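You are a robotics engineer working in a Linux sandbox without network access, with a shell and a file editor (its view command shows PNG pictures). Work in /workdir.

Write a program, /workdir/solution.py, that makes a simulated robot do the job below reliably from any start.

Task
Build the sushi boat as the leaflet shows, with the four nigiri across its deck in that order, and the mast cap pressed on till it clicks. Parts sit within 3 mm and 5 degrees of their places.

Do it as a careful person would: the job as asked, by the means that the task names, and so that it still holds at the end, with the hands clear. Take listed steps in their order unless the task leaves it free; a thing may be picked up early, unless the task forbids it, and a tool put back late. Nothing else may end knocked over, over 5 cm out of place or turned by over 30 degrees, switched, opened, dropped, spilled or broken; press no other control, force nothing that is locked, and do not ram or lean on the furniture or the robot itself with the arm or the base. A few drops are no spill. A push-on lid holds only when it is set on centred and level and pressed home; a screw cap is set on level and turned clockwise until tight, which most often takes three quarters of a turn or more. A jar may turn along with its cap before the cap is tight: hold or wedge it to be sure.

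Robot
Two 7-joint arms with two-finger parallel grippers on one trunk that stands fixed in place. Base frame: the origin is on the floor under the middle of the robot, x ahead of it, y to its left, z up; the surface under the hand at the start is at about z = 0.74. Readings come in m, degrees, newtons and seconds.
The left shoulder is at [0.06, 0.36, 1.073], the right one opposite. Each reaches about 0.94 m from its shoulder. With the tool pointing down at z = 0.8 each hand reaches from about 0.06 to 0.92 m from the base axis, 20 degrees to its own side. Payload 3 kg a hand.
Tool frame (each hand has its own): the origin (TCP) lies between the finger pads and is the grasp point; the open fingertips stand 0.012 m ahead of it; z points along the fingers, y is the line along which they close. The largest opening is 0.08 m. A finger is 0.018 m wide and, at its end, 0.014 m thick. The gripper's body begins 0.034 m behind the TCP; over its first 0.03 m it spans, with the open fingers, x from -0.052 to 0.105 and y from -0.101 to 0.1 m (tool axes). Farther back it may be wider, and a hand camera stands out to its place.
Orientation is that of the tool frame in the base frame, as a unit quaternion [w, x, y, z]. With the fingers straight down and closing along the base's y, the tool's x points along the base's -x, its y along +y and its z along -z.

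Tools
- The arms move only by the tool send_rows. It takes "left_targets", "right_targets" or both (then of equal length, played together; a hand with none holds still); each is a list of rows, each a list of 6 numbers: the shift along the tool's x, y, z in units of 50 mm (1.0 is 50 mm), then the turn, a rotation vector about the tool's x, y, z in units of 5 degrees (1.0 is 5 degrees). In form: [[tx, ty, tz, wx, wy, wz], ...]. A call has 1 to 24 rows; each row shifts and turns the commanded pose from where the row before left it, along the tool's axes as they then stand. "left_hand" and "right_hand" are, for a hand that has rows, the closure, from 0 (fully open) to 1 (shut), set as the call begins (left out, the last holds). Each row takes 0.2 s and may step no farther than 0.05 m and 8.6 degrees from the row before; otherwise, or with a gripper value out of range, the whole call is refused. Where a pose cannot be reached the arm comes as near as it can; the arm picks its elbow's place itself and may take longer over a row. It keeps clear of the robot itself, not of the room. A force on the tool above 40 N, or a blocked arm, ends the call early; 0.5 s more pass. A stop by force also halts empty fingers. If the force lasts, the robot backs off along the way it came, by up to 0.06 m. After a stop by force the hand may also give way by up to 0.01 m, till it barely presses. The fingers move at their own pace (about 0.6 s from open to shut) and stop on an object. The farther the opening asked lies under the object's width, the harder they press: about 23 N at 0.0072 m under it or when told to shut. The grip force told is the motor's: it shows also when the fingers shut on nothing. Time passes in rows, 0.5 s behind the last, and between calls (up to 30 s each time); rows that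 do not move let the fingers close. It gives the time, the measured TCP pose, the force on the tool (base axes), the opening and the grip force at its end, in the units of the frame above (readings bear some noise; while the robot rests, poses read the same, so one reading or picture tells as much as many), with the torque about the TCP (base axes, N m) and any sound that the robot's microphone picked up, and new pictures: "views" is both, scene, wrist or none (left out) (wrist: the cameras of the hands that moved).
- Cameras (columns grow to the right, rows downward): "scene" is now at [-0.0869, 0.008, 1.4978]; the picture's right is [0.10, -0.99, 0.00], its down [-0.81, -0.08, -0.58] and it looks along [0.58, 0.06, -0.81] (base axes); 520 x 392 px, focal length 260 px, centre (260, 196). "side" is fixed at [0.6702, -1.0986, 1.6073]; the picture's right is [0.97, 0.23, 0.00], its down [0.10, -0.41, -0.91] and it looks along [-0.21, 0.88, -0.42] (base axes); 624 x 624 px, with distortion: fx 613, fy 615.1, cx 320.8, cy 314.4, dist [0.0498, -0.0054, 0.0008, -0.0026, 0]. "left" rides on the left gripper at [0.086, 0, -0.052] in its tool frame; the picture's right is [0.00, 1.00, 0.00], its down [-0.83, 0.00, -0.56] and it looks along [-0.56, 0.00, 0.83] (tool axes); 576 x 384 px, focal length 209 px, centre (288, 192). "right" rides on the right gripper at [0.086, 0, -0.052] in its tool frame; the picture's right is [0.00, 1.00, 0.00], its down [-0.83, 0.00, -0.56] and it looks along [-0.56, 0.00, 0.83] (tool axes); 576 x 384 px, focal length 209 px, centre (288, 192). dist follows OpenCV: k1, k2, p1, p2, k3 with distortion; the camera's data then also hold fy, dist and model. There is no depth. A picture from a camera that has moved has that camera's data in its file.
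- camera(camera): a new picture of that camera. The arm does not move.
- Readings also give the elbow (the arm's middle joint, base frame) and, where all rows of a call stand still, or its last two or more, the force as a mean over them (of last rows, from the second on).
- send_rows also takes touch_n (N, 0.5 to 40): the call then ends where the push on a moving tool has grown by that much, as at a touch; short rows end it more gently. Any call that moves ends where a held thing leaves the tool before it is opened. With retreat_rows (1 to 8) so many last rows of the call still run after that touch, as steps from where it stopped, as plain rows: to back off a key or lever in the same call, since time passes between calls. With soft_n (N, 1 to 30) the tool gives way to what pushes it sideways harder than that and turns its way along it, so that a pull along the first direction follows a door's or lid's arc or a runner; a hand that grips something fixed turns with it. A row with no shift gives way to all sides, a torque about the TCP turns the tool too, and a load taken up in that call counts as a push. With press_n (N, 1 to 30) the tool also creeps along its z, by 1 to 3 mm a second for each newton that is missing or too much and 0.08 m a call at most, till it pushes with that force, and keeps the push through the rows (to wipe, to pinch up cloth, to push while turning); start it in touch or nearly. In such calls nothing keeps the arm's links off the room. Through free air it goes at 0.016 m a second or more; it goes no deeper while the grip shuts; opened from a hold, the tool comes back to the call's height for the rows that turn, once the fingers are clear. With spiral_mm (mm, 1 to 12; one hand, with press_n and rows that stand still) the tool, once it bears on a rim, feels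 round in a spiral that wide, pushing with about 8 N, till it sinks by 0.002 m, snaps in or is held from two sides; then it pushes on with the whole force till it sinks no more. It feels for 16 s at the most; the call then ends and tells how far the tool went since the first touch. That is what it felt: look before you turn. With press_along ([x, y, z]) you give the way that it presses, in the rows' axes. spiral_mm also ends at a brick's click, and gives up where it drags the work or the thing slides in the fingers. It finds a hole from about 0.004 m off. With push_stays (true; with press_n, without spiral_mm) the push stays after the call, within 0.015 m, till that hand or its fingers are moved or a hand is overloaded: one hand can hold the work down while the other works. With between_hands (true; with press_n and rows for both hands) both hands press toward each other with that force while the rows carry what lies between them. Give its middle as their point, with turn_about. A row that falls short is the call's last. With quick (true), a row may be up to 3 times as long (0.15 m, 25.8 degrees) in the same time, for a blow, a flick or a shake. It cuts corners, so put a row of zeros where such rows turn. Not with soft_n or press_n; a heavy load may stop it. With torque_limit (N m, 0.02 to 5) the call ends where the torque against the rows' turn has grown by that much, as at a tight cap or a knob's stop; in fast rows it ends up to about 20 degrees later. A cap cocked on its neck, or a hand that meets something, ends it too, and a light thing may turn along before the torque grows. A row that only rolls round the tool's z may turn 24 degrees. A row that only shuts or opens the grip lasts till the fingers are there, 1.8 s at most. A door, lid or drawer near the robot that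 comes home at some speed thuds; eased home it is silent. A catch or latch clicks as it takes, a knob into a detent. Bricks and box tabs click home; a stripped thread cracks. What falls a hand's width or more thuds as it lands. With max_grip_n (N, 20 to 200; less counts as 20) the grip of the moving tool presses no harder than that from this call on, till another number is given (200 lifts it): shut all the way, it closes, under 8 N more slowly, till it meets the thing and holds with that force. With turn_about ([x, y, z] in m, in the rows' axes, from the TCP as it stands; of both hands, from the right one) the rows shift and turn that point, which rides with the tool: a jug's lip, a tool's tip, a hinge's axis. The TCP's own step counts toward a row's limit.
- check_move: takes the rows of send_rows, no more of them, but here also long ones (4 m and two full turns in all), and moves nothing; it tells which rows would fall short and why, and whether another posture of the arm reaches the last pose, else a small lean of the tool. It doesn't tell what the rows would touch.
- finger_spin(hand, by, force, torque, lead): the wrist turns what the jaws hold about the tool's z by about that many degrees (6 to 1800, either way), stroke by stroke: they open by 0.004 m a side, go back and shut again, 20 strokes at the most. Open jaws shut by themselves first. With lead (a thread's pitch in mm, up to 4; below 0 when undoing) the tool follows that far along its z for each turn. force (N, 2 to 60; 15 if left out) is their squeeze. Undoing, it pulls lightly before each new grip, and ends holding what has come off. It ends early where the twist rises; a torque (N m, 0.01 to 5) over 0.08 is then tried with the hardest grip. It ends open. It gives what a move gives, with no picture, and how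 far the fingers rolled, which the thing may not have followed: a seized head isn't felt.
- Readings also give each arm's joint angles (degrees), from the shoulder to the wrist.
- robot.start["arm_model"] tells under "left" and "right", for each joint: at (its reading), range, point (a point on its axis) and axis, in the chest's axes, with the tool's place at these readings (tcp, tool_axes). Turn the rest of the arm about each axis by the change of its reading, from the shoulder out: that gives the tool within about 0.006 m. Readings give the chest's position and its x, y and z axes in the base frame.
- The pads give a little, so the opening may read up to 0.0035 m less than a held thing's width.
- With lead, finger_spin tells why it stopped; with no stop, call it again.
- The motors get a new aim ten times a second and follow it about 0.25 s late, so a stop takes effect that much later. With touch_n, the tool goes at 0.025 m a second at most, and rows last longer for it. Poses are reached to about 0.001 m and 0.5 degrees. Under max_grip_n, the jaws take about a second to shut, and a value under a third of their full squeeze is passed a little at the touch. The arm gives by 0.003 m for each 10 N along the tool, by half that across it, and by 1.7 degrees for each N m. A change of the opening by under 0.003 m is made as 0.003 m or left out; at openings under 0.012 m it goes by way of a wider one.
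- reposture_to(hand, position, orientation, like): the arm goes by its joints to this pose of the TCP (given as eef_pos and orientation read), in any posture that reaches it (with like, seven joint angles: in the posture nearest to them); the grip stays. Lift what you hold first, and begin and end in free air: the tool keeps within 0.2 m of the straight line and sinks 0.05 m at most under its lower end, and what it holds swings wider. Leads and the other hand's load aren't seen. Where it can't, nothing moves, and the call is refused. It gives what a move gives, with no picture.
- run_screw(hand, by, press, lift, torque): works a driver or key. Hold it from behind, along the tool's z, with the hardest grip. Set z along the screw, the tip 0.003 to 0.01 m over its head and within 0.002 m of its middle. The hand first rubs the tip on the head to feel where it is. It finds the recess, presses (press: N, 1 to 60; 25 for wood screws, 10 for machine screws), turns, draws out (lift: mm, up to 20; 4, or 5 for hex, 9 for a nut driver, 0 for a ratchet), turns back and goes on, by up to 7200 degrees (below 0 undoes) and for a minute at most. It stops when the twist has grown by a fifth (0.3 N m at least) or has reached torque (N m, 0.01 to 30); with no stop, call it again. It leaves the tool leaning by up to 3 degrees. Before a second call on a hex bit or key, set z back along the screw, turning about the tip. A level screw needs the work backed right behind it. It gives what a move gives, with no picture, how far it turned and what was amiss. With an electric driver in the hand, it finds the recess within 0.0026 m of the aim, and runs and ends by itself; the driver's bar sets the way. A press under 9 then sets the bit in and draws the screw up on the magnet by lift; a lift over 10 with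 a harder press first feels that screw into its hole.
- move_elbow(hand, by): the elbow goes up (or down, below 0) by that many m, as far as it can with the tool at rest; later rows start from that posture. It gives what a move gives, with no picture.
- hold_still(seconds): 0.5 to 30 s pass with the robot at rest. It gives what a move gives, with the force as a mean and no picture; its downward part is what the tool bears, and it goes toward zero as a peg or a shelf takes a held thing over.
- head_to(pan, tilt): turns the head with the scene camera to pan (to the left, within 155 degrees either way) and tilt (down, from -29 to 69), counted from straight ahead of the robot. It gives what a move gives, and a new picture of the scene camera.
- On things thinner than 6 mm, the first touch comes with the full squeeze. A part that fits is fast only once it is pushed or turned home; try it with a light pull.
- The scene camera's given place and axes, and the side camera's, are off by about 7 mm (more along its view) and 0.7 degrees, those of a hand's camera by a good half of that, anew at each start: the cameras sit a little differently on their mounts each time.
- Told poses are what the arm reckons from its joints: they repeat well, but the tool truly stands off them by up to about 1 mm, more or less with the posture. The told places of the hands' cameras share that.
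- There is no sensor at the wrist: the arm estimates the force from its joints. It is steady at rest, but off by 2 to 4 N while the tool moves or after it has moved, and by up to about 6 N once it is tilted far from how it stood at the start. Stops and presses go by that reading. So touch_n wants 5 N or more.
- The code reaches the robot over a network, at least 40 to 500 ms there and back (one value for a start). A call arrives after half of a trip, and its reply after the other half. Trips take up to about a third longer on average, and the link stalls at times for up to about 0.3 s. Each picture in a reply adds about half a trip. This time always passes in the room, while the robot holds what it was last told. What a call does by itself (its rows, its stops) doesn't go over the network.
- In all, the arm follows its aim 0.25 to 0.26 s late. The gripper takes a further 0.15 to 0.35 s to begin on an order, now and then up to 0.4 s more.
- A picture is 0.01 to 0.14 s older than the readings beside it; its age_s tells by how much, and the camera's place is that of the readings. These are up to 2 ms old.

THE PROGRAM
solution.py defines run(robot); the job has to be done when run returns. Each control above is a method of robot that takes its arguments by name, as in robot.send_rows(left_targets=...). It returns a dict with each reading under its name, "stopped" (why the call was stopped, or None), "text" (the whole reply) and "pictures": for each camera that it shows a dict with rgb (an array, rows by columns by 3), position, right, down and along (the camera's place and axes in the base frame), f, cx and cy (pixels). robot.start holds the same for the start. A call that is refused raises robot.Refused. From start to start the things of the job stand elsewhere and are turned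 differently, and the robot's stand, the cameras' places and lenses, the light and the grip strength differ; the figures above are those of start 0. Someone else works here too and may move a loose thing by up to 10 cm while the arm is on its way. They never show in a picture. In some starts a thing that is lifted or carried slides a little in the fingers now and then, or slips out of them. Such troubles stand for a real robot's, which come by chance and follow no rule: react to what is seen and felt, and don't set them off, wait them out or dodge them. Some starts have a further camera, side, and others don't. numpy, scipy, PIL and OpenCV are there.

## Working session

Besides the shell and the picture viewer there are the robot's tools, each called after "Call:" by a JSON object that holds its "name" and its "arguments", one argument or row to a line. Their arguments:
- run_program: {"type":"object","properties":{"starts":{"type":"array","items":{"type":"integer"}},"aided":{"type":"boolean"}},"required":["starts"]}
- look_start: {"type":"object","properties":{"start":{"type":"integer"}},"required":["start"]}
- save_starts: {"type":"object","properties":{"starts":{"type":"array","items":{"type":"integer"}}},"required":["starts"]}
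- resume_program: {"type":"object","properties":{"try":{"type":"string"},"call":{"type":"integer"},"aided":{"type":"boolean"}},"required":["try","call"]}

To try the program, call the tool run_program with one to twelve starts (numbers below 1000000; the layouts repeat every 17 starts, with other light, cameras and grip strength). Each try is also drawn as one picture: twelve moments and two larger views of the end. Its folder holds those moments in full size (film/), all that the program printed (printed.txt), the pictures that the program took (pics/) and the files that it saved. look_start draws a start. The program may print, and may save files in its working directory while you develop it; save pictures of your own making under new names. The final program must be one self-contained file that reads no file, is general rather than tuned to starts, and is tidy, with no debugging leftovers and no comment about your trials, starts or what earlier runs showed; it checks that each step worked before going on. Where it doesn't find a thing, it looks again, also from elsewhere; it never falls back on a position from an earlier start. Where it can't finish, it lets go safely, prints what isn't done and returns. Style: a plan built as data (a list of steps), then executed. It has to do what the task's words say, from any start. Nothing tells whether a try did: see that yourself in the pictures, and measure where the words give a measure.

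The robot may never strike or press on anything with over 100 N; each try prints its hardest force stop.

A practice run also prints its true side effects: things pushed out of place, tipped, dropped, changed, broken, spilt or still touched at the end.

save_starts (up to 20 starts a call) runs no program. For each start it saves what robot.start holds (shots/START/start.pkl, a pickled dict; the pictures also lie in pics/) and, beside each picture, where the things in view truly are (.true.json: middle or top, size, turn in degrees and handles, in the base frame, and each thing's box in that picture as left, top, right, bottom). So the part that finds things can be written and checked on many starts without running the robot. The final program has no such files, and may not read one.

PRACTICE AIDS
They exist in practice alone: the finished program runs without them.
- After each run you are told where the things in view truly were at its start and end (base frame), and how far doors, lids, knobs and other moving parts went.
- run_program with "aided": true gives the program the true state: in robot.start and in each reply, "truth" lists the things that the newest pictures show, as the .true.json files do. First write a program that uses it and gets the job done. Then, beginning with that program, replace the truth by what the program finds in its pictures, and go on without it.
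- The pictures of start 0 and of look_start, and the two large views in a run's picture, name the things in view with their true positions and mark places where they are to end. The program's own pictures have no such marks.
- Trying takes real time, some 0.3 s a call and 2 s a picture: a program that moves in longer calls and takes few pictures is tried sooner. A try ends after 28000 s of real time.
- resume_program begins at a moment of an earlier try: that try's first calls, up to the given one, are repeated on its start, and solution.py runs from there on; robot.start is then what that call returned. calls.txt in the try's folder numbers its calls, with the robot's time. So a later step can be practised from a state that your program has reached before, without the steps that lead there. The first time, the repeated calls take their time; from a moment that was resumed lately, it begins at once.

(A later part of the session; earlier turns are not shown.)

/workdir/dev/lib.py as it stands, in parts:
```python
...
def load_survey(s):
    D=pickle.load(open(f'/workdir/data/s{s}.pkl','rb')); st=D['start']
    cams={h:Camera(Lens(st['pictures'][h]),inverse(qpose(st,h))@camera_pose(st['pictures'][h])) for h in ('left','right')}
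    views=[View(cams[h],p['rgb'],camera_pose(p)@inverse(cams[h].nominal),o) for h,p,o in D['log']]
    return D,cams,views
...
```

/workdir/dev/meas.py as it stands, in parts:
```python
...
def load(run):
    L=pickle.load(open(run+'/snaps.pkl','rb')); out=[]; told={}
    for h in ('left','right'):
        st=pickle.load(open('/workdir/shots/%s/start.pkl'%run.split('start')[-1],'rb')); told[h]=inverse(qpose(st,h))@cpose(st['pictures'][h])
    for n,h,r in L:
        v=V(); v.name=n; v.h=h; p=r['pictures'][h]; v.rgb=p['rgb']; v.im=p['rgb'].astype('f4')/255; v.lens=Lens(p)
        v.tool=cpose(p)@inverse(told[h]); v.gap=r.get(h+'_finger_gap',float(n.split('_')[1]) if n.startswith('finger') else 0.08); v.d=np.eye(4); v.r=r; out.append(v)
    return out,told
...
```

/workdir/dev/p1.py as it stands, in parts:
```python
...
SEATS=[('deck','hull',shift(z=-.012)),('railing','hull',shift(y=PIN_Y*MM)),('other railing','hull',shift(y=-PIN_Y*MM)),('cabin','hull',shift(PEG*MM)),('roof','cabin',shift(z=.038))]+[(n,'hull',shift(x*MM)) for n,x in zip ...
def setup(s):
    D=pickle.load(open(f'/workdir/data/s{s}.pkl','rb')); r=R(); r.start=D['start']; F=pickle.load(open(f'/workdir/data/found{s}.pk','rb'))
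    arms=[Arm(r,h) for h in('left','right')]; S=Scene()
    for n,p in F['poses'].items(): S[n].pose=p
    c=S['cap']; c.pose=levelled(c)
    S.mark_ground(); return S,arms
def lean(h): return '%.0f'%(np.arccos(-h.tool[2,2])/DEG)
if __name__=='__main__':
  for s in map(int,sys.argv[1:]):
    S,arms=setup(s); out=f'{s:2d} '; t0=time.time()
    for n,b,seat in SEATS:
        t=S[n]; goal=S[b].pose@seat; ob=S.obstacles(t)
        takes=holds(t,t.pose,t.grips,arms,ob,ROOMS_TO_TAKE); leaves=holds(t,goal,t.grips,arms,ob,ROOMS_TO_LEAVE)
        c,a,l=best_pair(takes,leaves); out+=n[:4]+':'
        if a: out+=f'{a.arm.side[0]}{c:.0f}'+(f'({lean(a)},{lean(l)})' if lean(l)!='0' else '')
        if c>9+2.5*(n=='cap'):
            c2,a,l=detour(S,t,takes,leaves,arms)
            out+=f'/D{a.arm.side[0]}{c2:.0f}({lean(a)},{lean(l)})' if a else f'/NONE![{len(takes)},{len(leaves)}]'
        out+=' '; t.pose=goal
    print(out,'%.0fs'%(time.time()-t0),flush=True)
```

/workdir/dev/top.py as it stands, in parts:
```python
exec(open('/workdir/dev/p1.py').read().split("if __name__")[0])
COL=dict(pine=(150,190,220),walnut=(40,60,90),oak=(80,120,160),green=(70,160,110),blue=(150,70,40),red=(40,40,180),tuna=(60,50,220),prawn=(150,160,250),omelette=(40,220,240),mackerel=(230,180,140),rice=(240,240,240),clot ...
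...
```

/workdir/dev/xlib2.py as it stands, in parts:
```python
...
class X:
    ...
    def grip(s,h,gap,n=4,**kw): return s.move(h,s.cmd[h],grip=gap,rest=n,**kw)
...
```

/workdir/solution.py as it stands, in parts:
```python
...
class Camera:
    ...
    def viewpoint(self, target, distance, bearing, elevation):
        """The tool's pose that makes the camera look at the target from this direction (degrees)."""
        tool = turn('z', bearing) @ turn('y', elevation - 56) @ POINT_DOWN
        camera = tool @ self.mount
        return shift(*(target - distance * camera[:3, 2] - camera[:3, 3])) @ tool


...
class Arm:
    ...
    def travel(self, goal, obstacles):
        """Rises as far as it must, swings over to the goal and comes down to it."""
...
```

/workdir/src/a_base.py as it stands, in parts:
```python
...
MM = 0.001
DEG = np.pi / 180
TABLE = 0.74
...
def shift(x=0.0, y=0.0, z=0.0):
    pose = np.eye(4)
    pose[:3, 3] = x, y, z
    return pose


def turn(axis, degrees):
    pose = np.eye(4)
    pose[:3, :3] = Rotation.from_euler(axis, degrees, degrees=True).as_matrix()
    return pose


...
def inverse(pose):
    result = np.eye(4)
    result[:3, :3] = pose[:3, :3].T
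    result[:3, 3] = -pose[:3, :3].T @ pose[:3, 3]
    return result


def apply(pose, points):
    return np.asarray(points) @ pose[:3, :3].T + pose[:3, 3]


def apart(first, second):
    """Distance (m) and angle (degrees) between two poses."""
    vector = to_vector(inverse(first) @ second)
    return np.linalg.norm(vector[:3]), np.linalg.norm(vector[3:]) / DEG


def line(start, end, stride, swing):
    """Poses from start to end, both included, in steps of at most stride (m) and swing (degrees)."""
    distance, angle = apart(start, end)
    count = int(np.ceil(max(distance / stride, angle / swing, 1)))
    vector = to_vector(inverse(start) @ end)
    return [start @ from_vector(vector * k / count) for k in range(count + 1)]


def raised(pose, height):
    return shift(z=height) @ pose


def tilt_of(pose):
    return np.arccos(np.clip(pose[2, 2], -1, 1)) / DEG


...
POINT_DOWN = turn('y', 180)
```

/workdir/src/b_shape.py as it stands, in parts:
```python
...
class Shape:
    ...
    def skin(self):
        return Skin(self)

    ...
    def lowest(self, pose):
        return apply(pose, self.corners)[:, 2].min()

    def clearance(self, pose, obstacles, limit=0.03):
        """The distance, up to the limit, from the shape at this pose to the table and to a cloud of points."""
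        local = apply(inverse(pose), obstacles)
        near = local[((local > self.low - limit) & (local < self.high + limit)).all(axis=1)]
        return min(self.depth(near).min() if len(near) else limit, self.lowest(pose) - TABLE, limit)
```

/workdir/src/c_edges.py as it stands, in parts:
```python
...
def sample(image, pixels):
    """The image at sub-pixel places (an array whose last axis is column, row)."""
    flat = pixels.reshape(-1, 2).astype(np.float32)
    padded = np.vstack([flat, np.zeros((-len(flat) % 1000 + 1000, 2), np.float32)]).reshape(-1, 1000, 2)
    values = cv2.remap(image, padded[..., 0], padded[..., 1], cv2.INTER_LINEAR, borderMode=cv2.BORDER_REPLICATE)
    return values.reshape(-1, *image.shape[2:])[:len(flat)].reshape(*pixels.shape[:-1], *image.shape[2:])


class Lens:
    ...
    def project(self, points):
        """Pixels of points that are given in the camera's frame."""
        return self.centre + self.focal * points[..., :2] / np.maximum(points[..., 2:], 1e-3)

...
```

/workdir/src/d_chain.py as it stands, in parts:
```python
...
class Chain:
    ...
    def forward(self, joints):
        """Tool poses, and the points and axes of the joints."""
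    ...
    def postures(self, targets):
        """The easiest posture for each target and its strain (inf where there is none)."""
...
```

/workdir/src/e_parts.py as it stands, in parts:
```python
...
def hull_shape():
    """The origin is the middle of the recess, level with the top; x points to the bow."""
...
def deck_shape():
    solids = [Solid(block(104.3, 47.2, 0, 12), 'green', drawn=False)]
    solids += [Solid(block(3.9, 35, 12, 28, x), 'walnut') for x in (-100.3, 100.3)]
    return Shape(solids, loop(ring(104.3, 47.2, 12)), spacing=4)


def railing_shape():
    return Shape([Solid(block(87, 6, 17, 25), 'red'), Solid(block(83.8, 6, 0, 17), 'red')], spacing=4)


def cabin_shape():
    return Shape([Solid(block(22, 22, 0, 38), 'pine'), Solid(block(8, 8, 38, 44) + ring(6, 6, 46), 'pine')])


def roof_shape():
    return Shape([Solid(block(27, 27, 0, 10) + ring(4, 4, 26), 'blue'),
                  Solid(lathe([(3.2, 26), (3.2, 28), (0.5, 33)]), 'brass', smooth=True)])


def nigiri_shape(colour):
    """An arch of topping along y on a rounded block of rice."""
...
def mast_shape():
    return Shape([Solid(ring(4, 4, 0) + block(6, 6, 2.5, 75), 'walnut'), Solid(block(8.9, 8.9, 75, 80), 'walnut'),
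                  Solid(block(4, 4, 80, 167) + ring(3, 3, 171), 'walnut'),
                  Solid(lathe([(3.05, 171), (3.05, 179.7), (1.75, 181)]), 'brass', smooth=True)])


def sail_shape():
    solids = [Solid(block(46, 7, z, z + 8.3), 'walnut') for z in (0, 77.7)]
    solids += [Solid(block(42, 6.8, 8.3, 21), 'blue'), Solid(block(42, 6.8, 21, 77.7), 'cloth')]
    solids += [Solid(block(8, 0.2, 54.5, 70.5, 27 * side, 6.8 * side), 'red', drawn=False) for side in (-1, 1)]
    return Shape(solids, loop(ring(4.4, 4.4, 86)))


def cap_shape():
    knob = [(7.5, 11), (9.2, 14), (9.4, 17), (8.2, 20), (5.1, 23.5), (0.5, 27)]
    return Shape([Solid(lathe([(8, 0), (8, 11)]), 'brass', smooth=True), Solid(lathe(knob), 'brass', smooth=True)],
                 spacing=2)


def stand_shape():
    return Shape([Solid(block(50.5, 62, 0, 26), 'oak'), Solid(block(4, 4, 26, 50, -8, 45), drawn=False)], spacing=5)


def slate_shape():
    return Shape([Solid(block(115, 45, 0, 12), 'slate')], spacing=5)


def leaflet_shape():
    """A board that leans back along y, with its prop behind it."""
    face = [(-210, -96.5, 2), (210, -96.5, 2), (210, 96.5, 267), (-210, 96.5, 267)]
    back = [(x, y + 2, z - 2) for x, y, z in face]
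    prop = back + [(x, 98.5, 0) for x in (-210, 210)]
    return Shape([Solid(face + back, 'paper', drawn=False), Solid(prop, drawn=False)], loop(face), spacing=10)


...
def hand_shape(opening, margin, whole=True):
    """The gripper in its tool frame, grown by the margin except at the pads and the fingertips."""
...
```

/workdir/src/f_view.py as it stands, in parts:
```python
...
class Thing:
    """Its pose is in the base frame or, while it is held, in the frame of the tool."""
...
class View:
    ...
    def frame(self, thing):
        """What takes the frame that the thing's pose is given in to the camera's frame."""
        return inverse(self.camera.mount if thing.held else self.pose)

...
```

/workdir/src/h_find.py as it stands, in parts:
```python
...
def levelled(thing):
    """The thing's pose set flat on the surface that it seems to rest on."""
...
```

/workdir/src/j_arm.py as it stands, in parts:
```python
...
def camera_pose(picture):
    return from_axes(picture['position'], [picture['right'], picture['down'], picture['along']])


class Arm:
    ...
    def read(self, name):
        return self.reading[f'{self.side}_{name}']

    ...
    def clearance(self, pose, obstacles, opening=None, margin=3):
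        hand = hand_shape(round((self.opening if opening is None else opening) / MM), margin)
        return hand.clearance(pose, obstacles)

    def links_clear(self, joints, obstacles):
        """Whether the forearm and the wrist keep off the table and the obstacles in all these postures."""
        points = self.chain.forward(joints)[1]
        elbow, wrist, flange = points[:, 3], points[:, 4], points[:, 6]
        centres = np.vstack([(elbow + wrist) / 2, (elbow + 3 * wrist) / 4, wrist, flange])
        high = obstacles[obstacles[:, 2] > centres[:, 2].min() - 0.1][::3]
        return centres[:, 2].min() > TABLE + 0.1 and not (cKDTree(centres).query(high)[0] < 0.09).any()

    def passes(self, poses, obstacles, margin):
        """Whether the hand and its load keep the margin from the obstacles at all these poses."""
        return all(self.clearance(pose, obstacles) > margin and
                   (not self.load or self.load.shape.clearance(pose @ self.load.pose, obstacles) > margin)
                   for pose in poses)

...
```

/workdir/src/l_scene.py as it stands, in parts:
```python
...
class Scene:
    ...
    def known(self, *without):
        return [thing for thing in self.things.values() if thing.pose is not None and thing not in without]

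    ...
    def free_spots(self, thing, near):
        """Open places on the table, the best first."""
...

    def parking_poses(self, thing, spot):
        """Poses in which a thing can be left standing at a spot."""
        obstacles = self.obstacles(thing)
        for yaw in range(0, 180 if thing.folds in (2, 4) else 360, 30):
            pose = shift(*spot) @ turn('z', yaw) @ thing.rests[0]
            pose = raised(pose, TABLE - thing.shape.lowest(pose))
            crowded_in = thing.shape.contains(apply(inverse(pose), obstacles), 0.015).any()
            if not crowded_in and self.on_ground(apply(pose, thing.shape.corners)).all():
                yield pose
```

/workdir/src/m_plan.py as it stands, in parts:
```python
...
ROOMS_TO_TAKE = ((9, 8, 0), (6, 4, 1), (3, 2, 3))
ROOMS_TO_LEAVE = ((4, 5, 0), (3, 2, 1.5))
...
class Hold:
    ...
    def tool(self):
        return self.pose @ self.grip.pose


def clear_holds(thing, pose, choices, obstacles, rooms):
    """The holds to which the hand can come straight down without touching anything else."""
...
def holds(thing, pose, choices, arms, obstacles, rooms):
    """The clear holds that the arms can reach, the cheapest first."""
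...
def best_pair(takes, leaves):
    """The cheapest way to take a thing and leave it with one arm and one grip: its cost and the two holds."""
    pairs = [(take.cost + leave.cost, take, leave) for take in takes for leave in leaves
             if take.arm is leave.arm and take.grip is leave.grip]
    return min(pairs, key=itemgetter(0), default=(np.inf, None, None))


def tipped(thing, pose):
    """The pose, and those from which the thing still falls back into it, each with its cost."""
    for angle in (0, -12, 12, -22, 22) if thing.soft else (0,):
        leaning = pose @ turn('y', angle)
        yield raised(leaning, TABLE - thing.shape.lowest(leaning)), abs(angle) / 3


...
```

View /workdir/v/d.png

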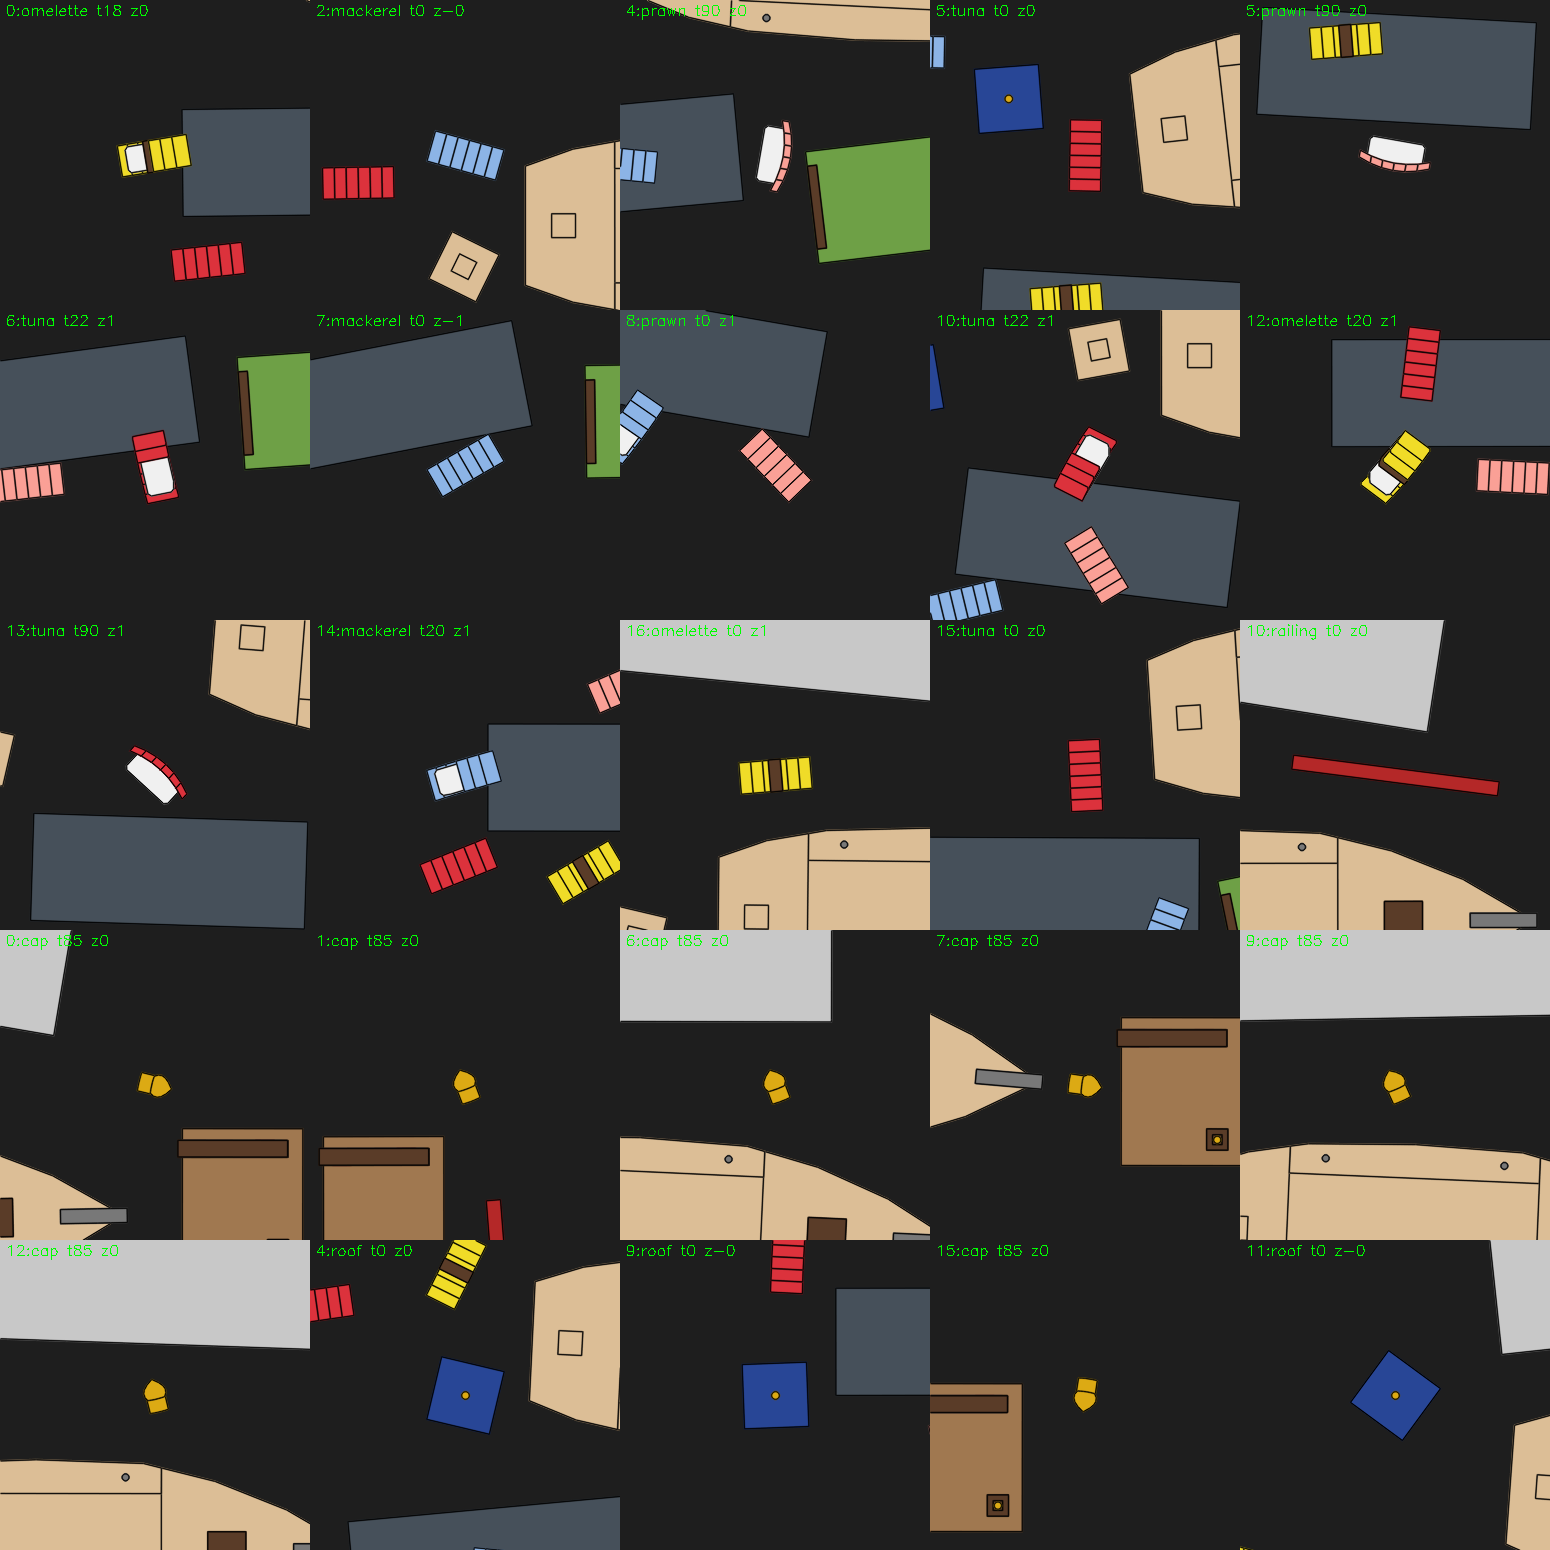

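```bash
cd /workdir && cat > src/k_kit.py <<'EOF'


# ---------------------------------------------------------------- the kit

NIGIRI = ('tuna', 'omelette', 'prawn', 'mackerel')
RAILINGS = ('railing', 'other railing')
SAIL_ON_STAND = shift(-8 * MM, 45 * MM, 26 * MM)
MAST_IN_STAND = shift(30 * MM, -40 * MM, 4 * MM)


@dataclass(eq=False)
class Grip:
    """The tool's pose in the frame of a thing, and the thing's width between the fingers."""
    pose: np.ndarray
    width: float
    cost: float = 0
    final: bool = True  # good for building the thing in, not just for moving it


def grips(point, width, leans=(0,), yaw=0, short=0, twist=0, cost=0, final=True):
    """Grips on a point (mm): from above but for a lean to either side, twisted, and stopping short by some mm."""
    above = shift(*np.multiply(point, MM)) @ turn('z', yaw)
    return [Grip(above @ turn('y', lean) @ POINT_DOWN @ turn('z', twist) @ shift(z=-short * MM), width * MM, cost, final)
            for lean in sorted({*leans, *np.negative(leans)})]


def railing_grips():
    places = ((0, 22, 0), (0, 28, 1), (-35, 24, 2), (35, 24, 2), (-72, 26, 2), (72, 26, 2))
    return [grip for x, z, cost in places for grip in grips((x, 0, z), 12, (0, 15, 30), cost=cost, final=abs(x) < 50)]


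def roof_grips():
    return (grips((0, 0, 13.3), 54) + grips((0, 0, 15), 54, [15], cost=4)
            + grips((-14, 0, 13.3), 54, cost=2) + grips((14, 0, 13.3), 54, cost=2))


def nigiri_grips():
    ends, sides = (0, 0, 16.3), (0, 0, 21)
    return (grips(ends, 59.6, (0, 10, 20), short=1) + grips(ends, 59.6, (0, 10, 20, 30), short=9, cost=1.5)
            + grips(ends, 59.6, (45, 50, 55, 65, 75, 90), short=8, final=False)
            + grips(sides, 26.4, (0, 20, 40), yaw=90, final=False)
            + grips(sides, 26.4, (0, 20, 40), yaw=90, short=7, cost=1, final=False))


def cap_grips():
    middle = (0, 0, 14)
    choices = grips(middle, 18.4, (0, 75, 90, 105), short=4.5) + grips(middle, 18.4, (45, 60, 120), short=6.5, cost=1)
    for twist, z in itertools.product((-60, -30, 0, 30, 60, 90), (9, 14, 19)):
        choices += grips((0, 0, z), 27 if twist else 18.4, (60, 75, 90, 105, 120), short=6.5, twist=twist,
                         cost=1 + abs(twist) / 30 + abs(z - 14) / 5, final=False)
    return choices


def make_things():
    upright, on_side = np.eye(4), turn('y', 90)
    things = [
        Thing('hull', hull_shape()),
        Thing('leaflet', leaflet_shape()),
        Thing('slate', slate_shape(), folds=2),
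        Thing('stand', stand_shape()),
        Thing('deck', deck_shape(), folds=2, rests=[upright],
              grips=grips((100.3, 0, 26), 7.8, yaw=90) + grips((100.3, 0, 26), 7.8, yaw=-90)),
        *(Thing(name, railing_shape(), folds=2, rests=[upright], grips=railing_grips()) for name in RAILINGS),
        Thing('cabin', cabin_shape(), folds=4, rests=[upright], grips=grips((0, 0, 27), 44, (0, 15, 30))),
        Thing('roof', roof_shape(), folds=4, rests=[upright], grips=roof_grips()),
        *(Thing(name, nigiri_shape(name), folds=2, rests=[upright, on_side], grips=nigiri_grips(), soft=True)
          for name in NIGIRI),
        Thing('mast', mast_shape(), folds=4, grips=grips((0, 0, 158), 8, (0, 15))),
        Thing('sail', sail_shape(), folds=2, grips=grips((0, 0, 83), 14, (0, 15))),
        Thing('cap', cap_shape(), folds=72, rests=[turn('y', 85), upright], grips=cap_grips(), sharpness=0.17),
    ]
    return {thing.name: thing for thing in things}
EOF
python - <<'EOF'
p='src/b_shape.py'; s=open(p).read()
s=s.replace("self.lowest(pose) - TABLE, limit)","self.lowest(pose) - TABLE + MM, limit)")
open(p,'w').write(s)
p='src/j_arm.py'; s=open(p).read()
i=s.index("        points = self.chain.forward(joints)[1]\n"); j=s.index("    def passes(")
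s=s[:i]+'''        tools, points, _ = self.chain.forward(joints)
        elbow, wrist, knuckle = points[:, 3], points[:, 4], tools[:, :3, 3] - 0.21 * tools[:, :3, 2]
        for centres, radius in ((wrist, 0.105), (np.vstack([(elbow + wrist) / 2, (elbow + 3 * wrist) / 4, knuckle]), 0.08)):
            bottom = centres[:, 2].min() - radius
            if bottom < TABLE or (cKDTree(centres).query(obstacles[obstacles[:, 2] > bottom][::3])[0] < radius).any():
                return False
        return True

'''+s[j:]
open(p,'w').write(s)
p='src/m_plan.py'; s=open(p).read()
i=s.index("def tipped")
s=s[:i]+'''def best_grips(found):
    return list(dict.fromkeys(hold.grip for hold in found))[:24]


def tipped(thing, pose):
    """The pose, and those from which the thing still falls back into it, each with its cost."""
    for angle in (0, -12, 12, -22, 22) if thing.soft else (0,):
        leaning = pose @ turn('y', angle)
        yield raised(leaning, TABLE - thing.shape.lowest(leaning)), abs(angle) / 4


def detour(scene, thing, rest, takes, leaves):
    """The cheapest way to park a thing, lying like rest, where it can be taken as one of the leaves needs it."""
    obstacles, options = scene.obstacles(thing), []
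    first, second = ({hold.arm for hold in found} for found in (takes, leaves))
    for spot in scene.free_spots(thing, takes[0].tool[:3, 3]) if takes else []:
        for pose in scene.parking_poses(thing, rest, spot):
            again = holds(thing, pose, best_grips(leaves), second, obstacles, ROOMS_TO_TAKE)
            onward = best_pair(again, leaves)[0] if leaves else 0
            for leaning, extra in tipped(thing, pose) if np.isfinite(onward) else []:
                cost, take, leave = best_pair(takes, holds(thing, leaning, best_grips(takes), first, obstacles, ROOMS_TO_LEAVE))
                if take:
                    options.append((cost + extra + onward + 4, take, leave))
        if options:
            break
    return min(options, key=itemgetter(0), default=(np.inf, None, None))


def choose(scene, thing, goal, arms, direct=True):
    """The holds by which to take a thing and to leave it: at its goal if that is easy, else parked on the way."""
    obstacles = scene.obstacles(thing)
    takes = holds(thing, thing.pose, thing.grips, arms, obstacles, ROOMS_TO_TAKE)
    leaves = holds(thing, goal, [grip for grip in thing.grips if grip.final], arms, obstacles, ROOMS_TO_LEAVE)
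    options = [best_pair(takes, leaves if direct else [])]
    if thing.rests and leaves and options[0][0] > leaves[0].cost + 7:
        options.append(detour(scene, thing, thing.rests[0], takes, leaves))
    if thing.rests and not any(take for _, take, _ in options):
        options.append(detour(scene, thing, thing.rests[-1], takes, []))
    return min(options, key=itemgetter(0))
'''
open(p,'w').write(s)
p='src/l_scene.py'; s=open(p).read()
s=s.replace("def parking_poses(self, thing, spot):","def parking_poses(self, thing, rest, spot):").replace("@ thing.rests[0]\n","@ rest\n").replace("range(0, 180 if thing.folds in (2, 4) else 360, 30)","range(0, 360 if tilt_of(rest) else 180, 45)")
s=s.replace("Poses in which a thing can be left standing at a spot.","Poses, all lying like rest, in which a thing can be left at a spot.")
open(p,'w').write(s)
p='dev/p1.py'; s=open(p).read()
s=s[:s.index("if __name__")]+'''if __name__=='__main__':
  for s in map(int,sys.argv[1:]):
    S,arms=setup(s); out=f'{s:2d} '; t0=time.time(); P0={n:t.pose for n,t in S.things.items()}
    for n,b,seat in SEATS:
        t=S[n]; goal=S[b].pose@seat; out+=n[:4]+':'
        for k in range(4):
            c,a,l=choose(S,t,goal,arms)
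            if not a:
                S0=setup(s)[0]; c,a,l=choose(S0,S0[n],goal,arms,False); out+='NONE! early:%.0f'%c+(f'({lean(a)},{a.cost:.1f})' if a else ''); break
            out+=f'{a.arm.side[0]}{c:.0f}'+(f'({lean(a)},{lean(l)})' if lean(l)!='0' else '')
            if apart(l.pose,goal)[0]<1e-4: break
            t.pose=levelled(t.at(l.pose)); out+='w%.0f>'%(a.grip.width/MM)
        out+=' '; t.pose=goal
    print(out,'%.0fs'%(time.time()-t0),flush=True)
'''
open(p,'w').write(s)
EOF
export OMP_NUM_THREADS=1 OPENBLAS_NUM_THREADS=1; (python dev/p1.py 0 1 2 3 4 5 6 7 8 > /tmp/a.txt &  python dev/p1.py 9 10 11 12 13 14 15 16 > /tmp/b.txt; wait); cat /tmp/a.txt /tmp/b.txt
```

```text
 0 deck:r0 rail:l0 othe:l0 cabi:l0 roof:l0 tuna:r0(10,10) omel:l4(20,10) praw:l1 mack:l0 mast:r0 sail:r0 cap:r6(10,75)  11s
 1 deck:l0 rail:l0 othe:r2(15,15) cabi:l0 roof:l0 tuna:l1(20,20) omel:r0 praw:r1(20,20) mack:l0 mast:r0 sail:r0 cap:r6(10,75)  10s
 2 deck:l0 rail:r3(30,30) othe:l0 cabi:l0 roof:l0 tuna:l1(20,20) omel:l1(10,10) praw:r0 mack:l5(20,20)w26>l0 mast:r0 sail:r0 cap:r3(10,75)  13s
 3 deck:r0 rail:l0 othe:l0 cabi:l0 roof:l0 tuna:l1(15,20) omel:l0(10,10) praw:r0 mack:l0 mast:l0 sail:l0 cap:r3(5,90)  11s
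 4 deck:r0 rail:l0 othe:l0 cabi:l0 roof:l4 tuna:l1(20,20) omel:l0 praw:r14(25,53)w60>r0 mack:l0(10,10) mast:r0 sail:r0 cap:r3(10,75)  12s
 5 deck:r0 rail:l0 othe:l0 cabi:l0 roof:l0 tuna:l5(20,20)w60>r0(10,10) omel:r0 praw:r12(40,28)w60>l0 mack:l0 mast:r0 sail:r0 cap:r3(10,75)  15s
 6 deck:r0 rail:l0 othe:l0 cabi:l0 roof:l0 tuna:r3 omel:l4(25,10) praw:r0 mack:l0 mast:r0 sail:r0 cap:NONE! early:18(11,5.1)  21s
 7 deck:r0 rail:l0 othe:r0 cabi:l0 roof:l0 tuna:l1(18,20) omel:r0(10,10) praw:l0(10,10) mack:r3 mast:r0 sail:r0 cap:NONE! early:inf  18s
 8 deck:r0 rail:r0 othe:r1(15,15) cabi:l0(15,15) roof:l0 tuna:l0(10,10) omel:l0 praw:r3 mack:l4(19,10) mast:l0 sail:r0(15,15) cap:l3(10,75)  11s
 9 deck:r0 rail:l0(15,15) othe:l0 cabi:l0 roof:r9(15,15) tuna:l1(16,20) omel:r0 praw:r0 mack:l0 mast:r0 sail:r0 cap:NONE! early:11(11,2.1)  21s
10 deck:r0 rail:NONE! early:inf othe:l0 cabi:l0 roof:l0 tuna:l5w26>r0(10,10) omel:l0(10,10) praw:r0 mack:l7(20,20) mast:r0 sail:r0 cap:r3(10,75)  13s
11 deck:r0 rail:l0 othe:l0 cabi:r0 roof:l3 tuna:r1(20,20) omel:l0(10,10) praw:r0 mack:r0 mast:r0 sail:r0 cap:r4(5,90)  10s
12 deck:r0 rail:l0 othe:l0 cabi:l0 roof:l0 tuna:r1(10,10) omel:r3(16,10) praw:r0 mack:l0 mast:r0 sail:r0 cap:NONE! early:11(10,2.1)  20s
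13 deck:r0 rail:r2(30,30) othe:l0(15,15) cabi:l0 roof:l0 tuna:l8(25,25)w60>l12(40,28)w60>l1(20,20) omel:r17(25,53)w60>l4(10,10) praw:l4w26>l0 mack:l1(10,10) mast:l0 sail:l0 cap:l3(10,75)  21s
14 deck:r0 rail:l0 othe:r0 cabi:l0 roof:l0 tuna:l3(10,10) omel:r1 praw:r1(20,20) mack:l3 mast:r0 sail:r0 cap:r3(10,75)  10s
15 deck:l0 rail:l0 othe:l0 cabi:l0 roof:l0 tuna:l4 omel:l0(10,10) praw:r3 mack:r0 mast:r0 sail:r0 cap:r6(10,75)  10s
16 deck:r0 rail:l0 othe:r5(15,15) cabi:l0 roof:l0 tuna:l1(20,20) omel:l5 praw:r0 mack:l0 mast:r0 sail:r0 cap:r3(10,75)  11s
```

```bash
cd /workdir && cat > dev/p2.py <<'EOF'
exec(open('/workdir/dev/p1.py').read().split("if __name__")[0])
for a in sys.argv[1:]:
    s,n=a.split(':'); S,arms=setup(int(s)); t=S[n]
    for m,b,seat in SEATS:
        if m==n: break
        S[m].pose=S[b].pose@seat
    ob=S.obstacles(t); C=list(clear_holds(t,t.pose,t.grips,ob,ROOMS_TO_TAKE)); print(a,t.middle,'clear',len(C),'holds',len(holds(t,t.pose,t.grips,arms,ob,ROOMS_TO_TAKE)))
    for h in sorted(C,key=cost_of)[:5]:
        print('  ',h.cost.round(1),lean(h),h.grip.pose[:3,3]/MM,[(arm.chain.postures([h.tool])[1].round(1),arm.links_clear(arm.chain.postures([h.tool])[0],ob)) for arm in arms])
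    R_=[]
    for g in t.grips:
        for sp in t.pose@t.spins:
            T=sp@g.pose
            if abs(T[2,1])<0.08 and T[2,2]<-0.5:
                hand=hand_shape(round(g.width/MM+6),2); d={o.name:min(hand.clearance(raised(T,r),apply(o.pose,o.shape.skin.points)) for r in RISES)/MM for o in S.known(t)}
                k=min(d,key=d.get); R_.append((round(d[k],1),k,str(g.pose[:3,3]/MM),round(np.arccos(-T[2,2])/DEG)))
    print(sorted(R_)[::-1][:8])
EOF
python dev/p2.py 7:cap 10:railing 9:roof | sed 's/np.float64//g'
```

```text
7:cap [ 0.57 -0.22  0.75] clear 0 holds 0
[((-3.7), 'hull', '[-6.28  0.   10.68]', 22), ((-3.8), 'stand', '[-6.28  0.   15.68]', 18), ((-3.8), 'hull', '[ 6.28  0.   20.68]', 10), ((-3.9), 'stand', '[-6.28  0.   15.68]', 22), ((-4.1), 'hull', '[-6.28  0.   10.68]', 18), ((-4.9), 'stand', '[-6.28  0.   20.68]', 22), ((-5.0), 'stand', '[-6.28  0.   15.68]', 14), ((-5.0), 'stand', '[ 6.28  0.   20.68]', 14)]
10:railing [ 0.68 -0.03  0.75] clear 0 holds 0
[((-0.1), 'hull', '[72.  0. 26.]', 0), ((-0.1), 'hull', '[-72.   0.  26.]', 0), ((-2.2), 'hull', '[72.  0. 26.]', 15), ((-2.2), 'hull', '[-72.   0.  26.]', 15), ((-3.1), 'hull', '[72.  0. 26.]', 15), ((-3.1), 'hull', '[-72.   0.  26.]', 15), ((-7.3), 'hull', '[72.  0. 26.]', 30), ((-7.3), 'hull', '[-72.   0.  26.]', 30)]
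9:roof [0.32 0.42 0.76] clear 19 holds 4
   0.0 0 [ 0.   0.  13.3] [(array([1.2]), True), (array([inf]), True)]
   0.0 0 [ 0.   0.  13.3] [(array([inf]), True), (array([inf]), True)]
   1.0 0 [ 0.   0.  13.3] [(array([inf]), True), (array([inf]), True)]
   1.0 0 [ 0.   0.  13.3] [(array([3.1]), True), (array([inf]), True)]
   2.0 0 [-14.    0.   13.3] [(array([1.1]), True), (array([inf]), True)]
[((2.0), 'hull', '[14.   0.  13.3]', 0), ((2.0), 'hull', '[14.   0.  13.3]', 0), ((2.0), 'hull', '[14.   0.  13.3]', 0), ((2.0), 'hull', '[14.   0.  13.3]', 0), ((2.0), 'hull', '[-14.    0.   13.3]', 0), ((2.0), 'hull', '[-14.    0.   13.3]', 0), ((2.0), 'hull', '[-14.    0.   13.3]', 0), ((2.0), 'hull', '[-14.    0.   13.3]', 0)]
```

```bash
cd /workdir && cat > dev/e9.py <<'EOF'
import pickle
def run(robot):
    L,R=Arm(robot,'left'),Arm(robot,'right'); none=np.zeros((0,3)); log=[]
    c=np.array([0.48,0.17,1.08])
    L.travel(shift(*c)@POINT_DOWN,none)
    R.travel(R.camera.viewpoint(c+[0,0,0.05],0.3,90,12),none)
    for yaw,p in ((0,0),(-90,0),(-180,0),(90,0),(-90,-60)):
        try: L.travel(shift(*c)@turn('z',yaw)@turn('y',p)@POINT_DOWN,none)
        except Setback as e: print(e); continue
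        log.append((robot.camera(camera='right')['pictures']['right'],L.pose))
    pickle.dump(log,open('hand.pkl','wb'))
EOF
cat > dev/build.sh <<'EOF'
cd /workdir; cat src/*.py $1 > solution.py; python -c "import ast;ast.parse(open('solution.py').read())"; wc -l solution.py
EOF
bash dev/build.sh dev/e9.py
```

```text
1339 solution.py
```

Call:
{"name": "run_program", "arguments": {
  "starts": [7],
  "aided": true
}}

```text
start 7: the program ran to its end; ended at 40 s after 20 calls; force stops 0; side effects: none; picture: runs/014_start7/film.png
truly, at the start (base frame, m): boat hull middle [0.592, 0.037, 0.782], turned -95.0 degrees; bamboo deck middle [0.394, 0.028, 0.754], turned -89.0 degrees; boat cabin middle [0.712, 0.322, 0.763], turned 161.0 degrees; cabin roof middle [0.554, 0.405, 0.756], turned -81.0 degrees; boat railing middle [0.388, -0.2, 0.752], turned 94.0 degrees; boat railing middle [0.528, -0.424, 0.752], turned -133.0 degrees; boat mast middle [0.525, -0.335, 0.834], turned -90.0 degrees; boat sail middle [0.61, -0.297, 0.809], turned -90.0 degrees; tuna nigiri middle [0.579, 0.495, 0.753], turned -65.0 degrees; omelette nigiri middle [0.395, 0.384, 0.765], turned -79.0 degrees; prawn nigiri middle [0.401, 0.464, 0.753], turned 57.0 degrees; mackerel nigiri middle [0.356, 0.234, 0.753], turned -150.0 degrees; mast cap middle [0.57, -0.225, 0.749], turned 80.0 degrees; sushi slate middle [0.412, 0.299, 0.746], turned -79.0 degrees; sushi boat leaflet middle [0.848, 0.056, 0.873], turned -92.0 degrees
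truly, at the end (base frame, m): boat hull middle [0.592, 0.037, 0.782], turned -95.0 degrees; bamboo deck middle [0.394, 0.028, 0.754], turned -89.0 degrees; boat cabin middle [0.712, 0.322, 0.763], turned 161.0 degrees; cabin roof middle [0.554, 0.405, 0.756], turned -81.0 degrees; boat railing middle [0.388, -0.2, 0.752], turned 94.0 degrees; boat railing middle [0.528, -0.424, 0.752], turned -133.0 degrees; boat mast middle [0.525, -0.335, 0.834], turned -90.0 degrees; boat sail middle [0.61, -0.297, 0.809], turned -90.0 degrees; tuna nigiri middle [0.579, 0.495, 0.753], turned -65.0 degrees; omelette nigiri middle [0.395, 0.384, 0.765], turned -79.0 degrees; prawn nigiri middle [0.401, 0.464, 0.753], turned 57.0 degrees; mackerel nigiri middle [0.356, 0.234, 0.753], turned -150.0 degrees; mast cap middle [0.57, -0.225, 0.749], turned 80.0 degrees; sushi slate middle [0.412, 0.299, 0.746], turned -79.0 degrees
```

```bash
cd /workdir && cat > /tmp/h.py <<'EOF'
exec(open('/workdir/dev/lib.py').read())
log=pickle.load(open('runs/014_start7/hand.pkl','rb')); F=pickle.load(open('data/found7.pk','rb')); D,cams,_=load_survey(7); c=cams['right']; c.mount=F['mounts']['right']
ims=[]
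for p,T in log:
    v=View(c,p['rgb'],camera_pose(p)@inverse(c.nominal),0.08); k=3
    im=cv2.resize((255*(v.rgb[...,::-1]/255.)**0.7).astype('u1'),None,fx=k,fy=k,interpolation=cv2.INTER_CUBIC)
    th=Thing('h',hand_shape(80,0),T)
    for so in th.shape.solids:
        px=v.lens.project(apply(v.frame(th)@T,so.corners)); cv2.polylines(im,[cv2.convexHull(np.round((px+.5)*k*8).astype('i4'))],True,(0,255,0),1,cv2.LINE_AA,3)
    q=v.lens.project(apply(v.frame(th)@T,[0.02,0,-0.07]))*k
    ims.append(cv2.getRectSubPix(im,(600,560),tuple(q))[::-1,::-1])
while len(ims)<6: ims.append(ims[0]*0)
cv2.imwrite('v/d.png',np.vstack([np.hstack(ims[:3]),np.hstack(ims[3:])]))
EOF
python /tmp/h.py
```

```text
(no output)
```

View /workdir/v/d.png

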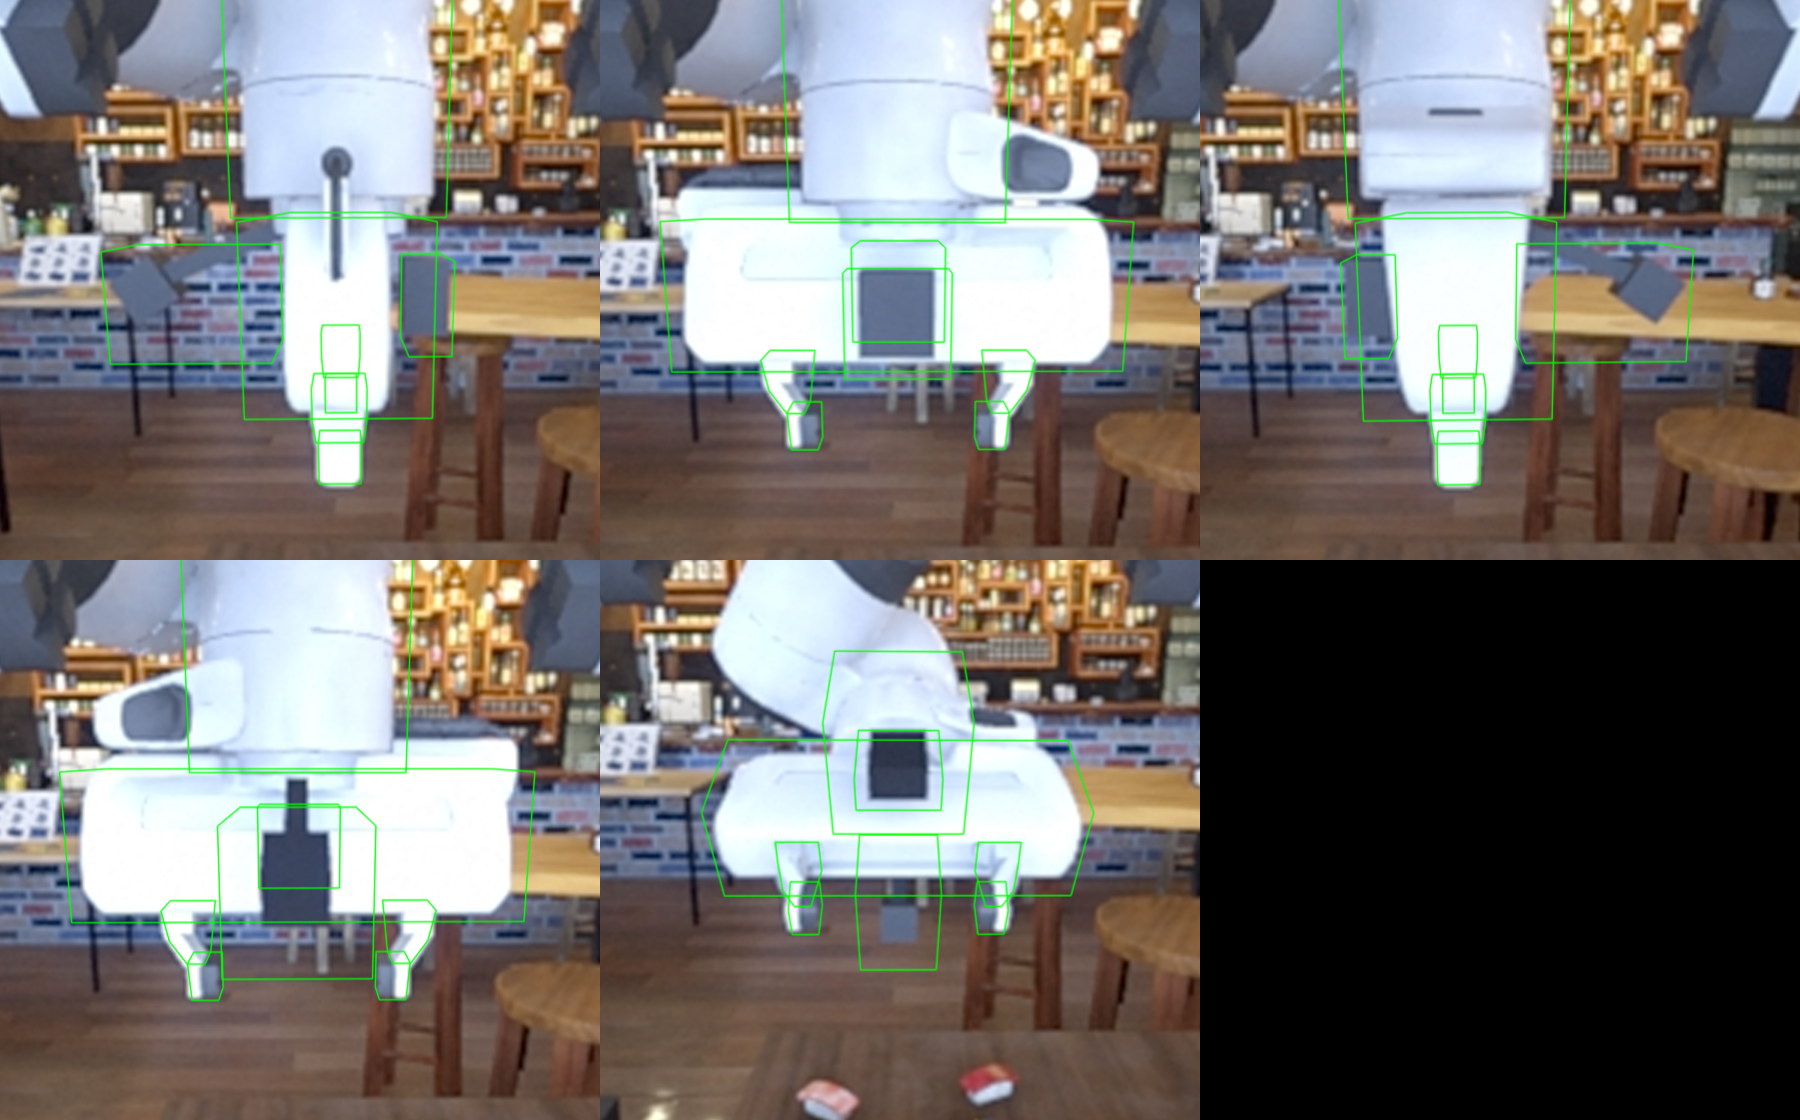

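```bash
cd /workdir && cat > /tmp/h.py <<'EOF'
exec(open('/workdir/dev/lib.py').read())
log=pickle.load(open('runs/014_start7/hand.pkl','rb')); F=pickle.load(open('data/found7.pk','rb')); D,cams,_=load_survey(7); c=cams['right']; c.mount=F['mounts']['right']
ims=[]
for i,ax,lev in ((0,1,None),(2,1,None),(1,0,-42),(3,0,92)):
    p,T=log[i]; v=View(c,p['rgb'],camera_pose(p)@inverse(c.nominal),0.08); P=inverse(v.pose)@T; eye=inverse(P)[:3,3]/MM; print(eye)
    A,Z=np.meshgrid(np.arange(-110,115,0.3),np.arange(-140,15,0.3))
    pts=np.stack([A,A*0+np.sign(eye[1])*10,Z],-1) if ax==1 else np.stack([A*0+lev,A,Z],-1)
    im=np.ascontiguousarray((sample(v.image,v.lens.project(apply(P,pts*MM)))[...,::-1]**0.7*255).astype('u1'))
    for a in range(-100,111,20): x=round((a+110)/.3); cv2.line(im,(x,0),(x,600),(0,200,0),1); cv2.putText(im,str(a),(x+2,510),0,.4,(0,255,255),1)
    for z in range(-120,15,20): y=round((z+140)/.3); cv2.line(im,(0,y),(800,y),(0,200,0),1); cv2.putText(im,str(z),(2,y-2),0,.4,(0,255,255),1)
    ims.append(im)
cv2.imwrite('v/d.png',np.vstack([np.hstack(ims[:2]),np.hstack(ims[2:])]))
EOF
python /tmp/h.py
```

```text
[  -2.16 -303.85 -106.01]
[   0.65  303.15 -106.31]
[-303.85    1.54 -105.81]
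[ 302.8    -1.69 -106.7 ]
```

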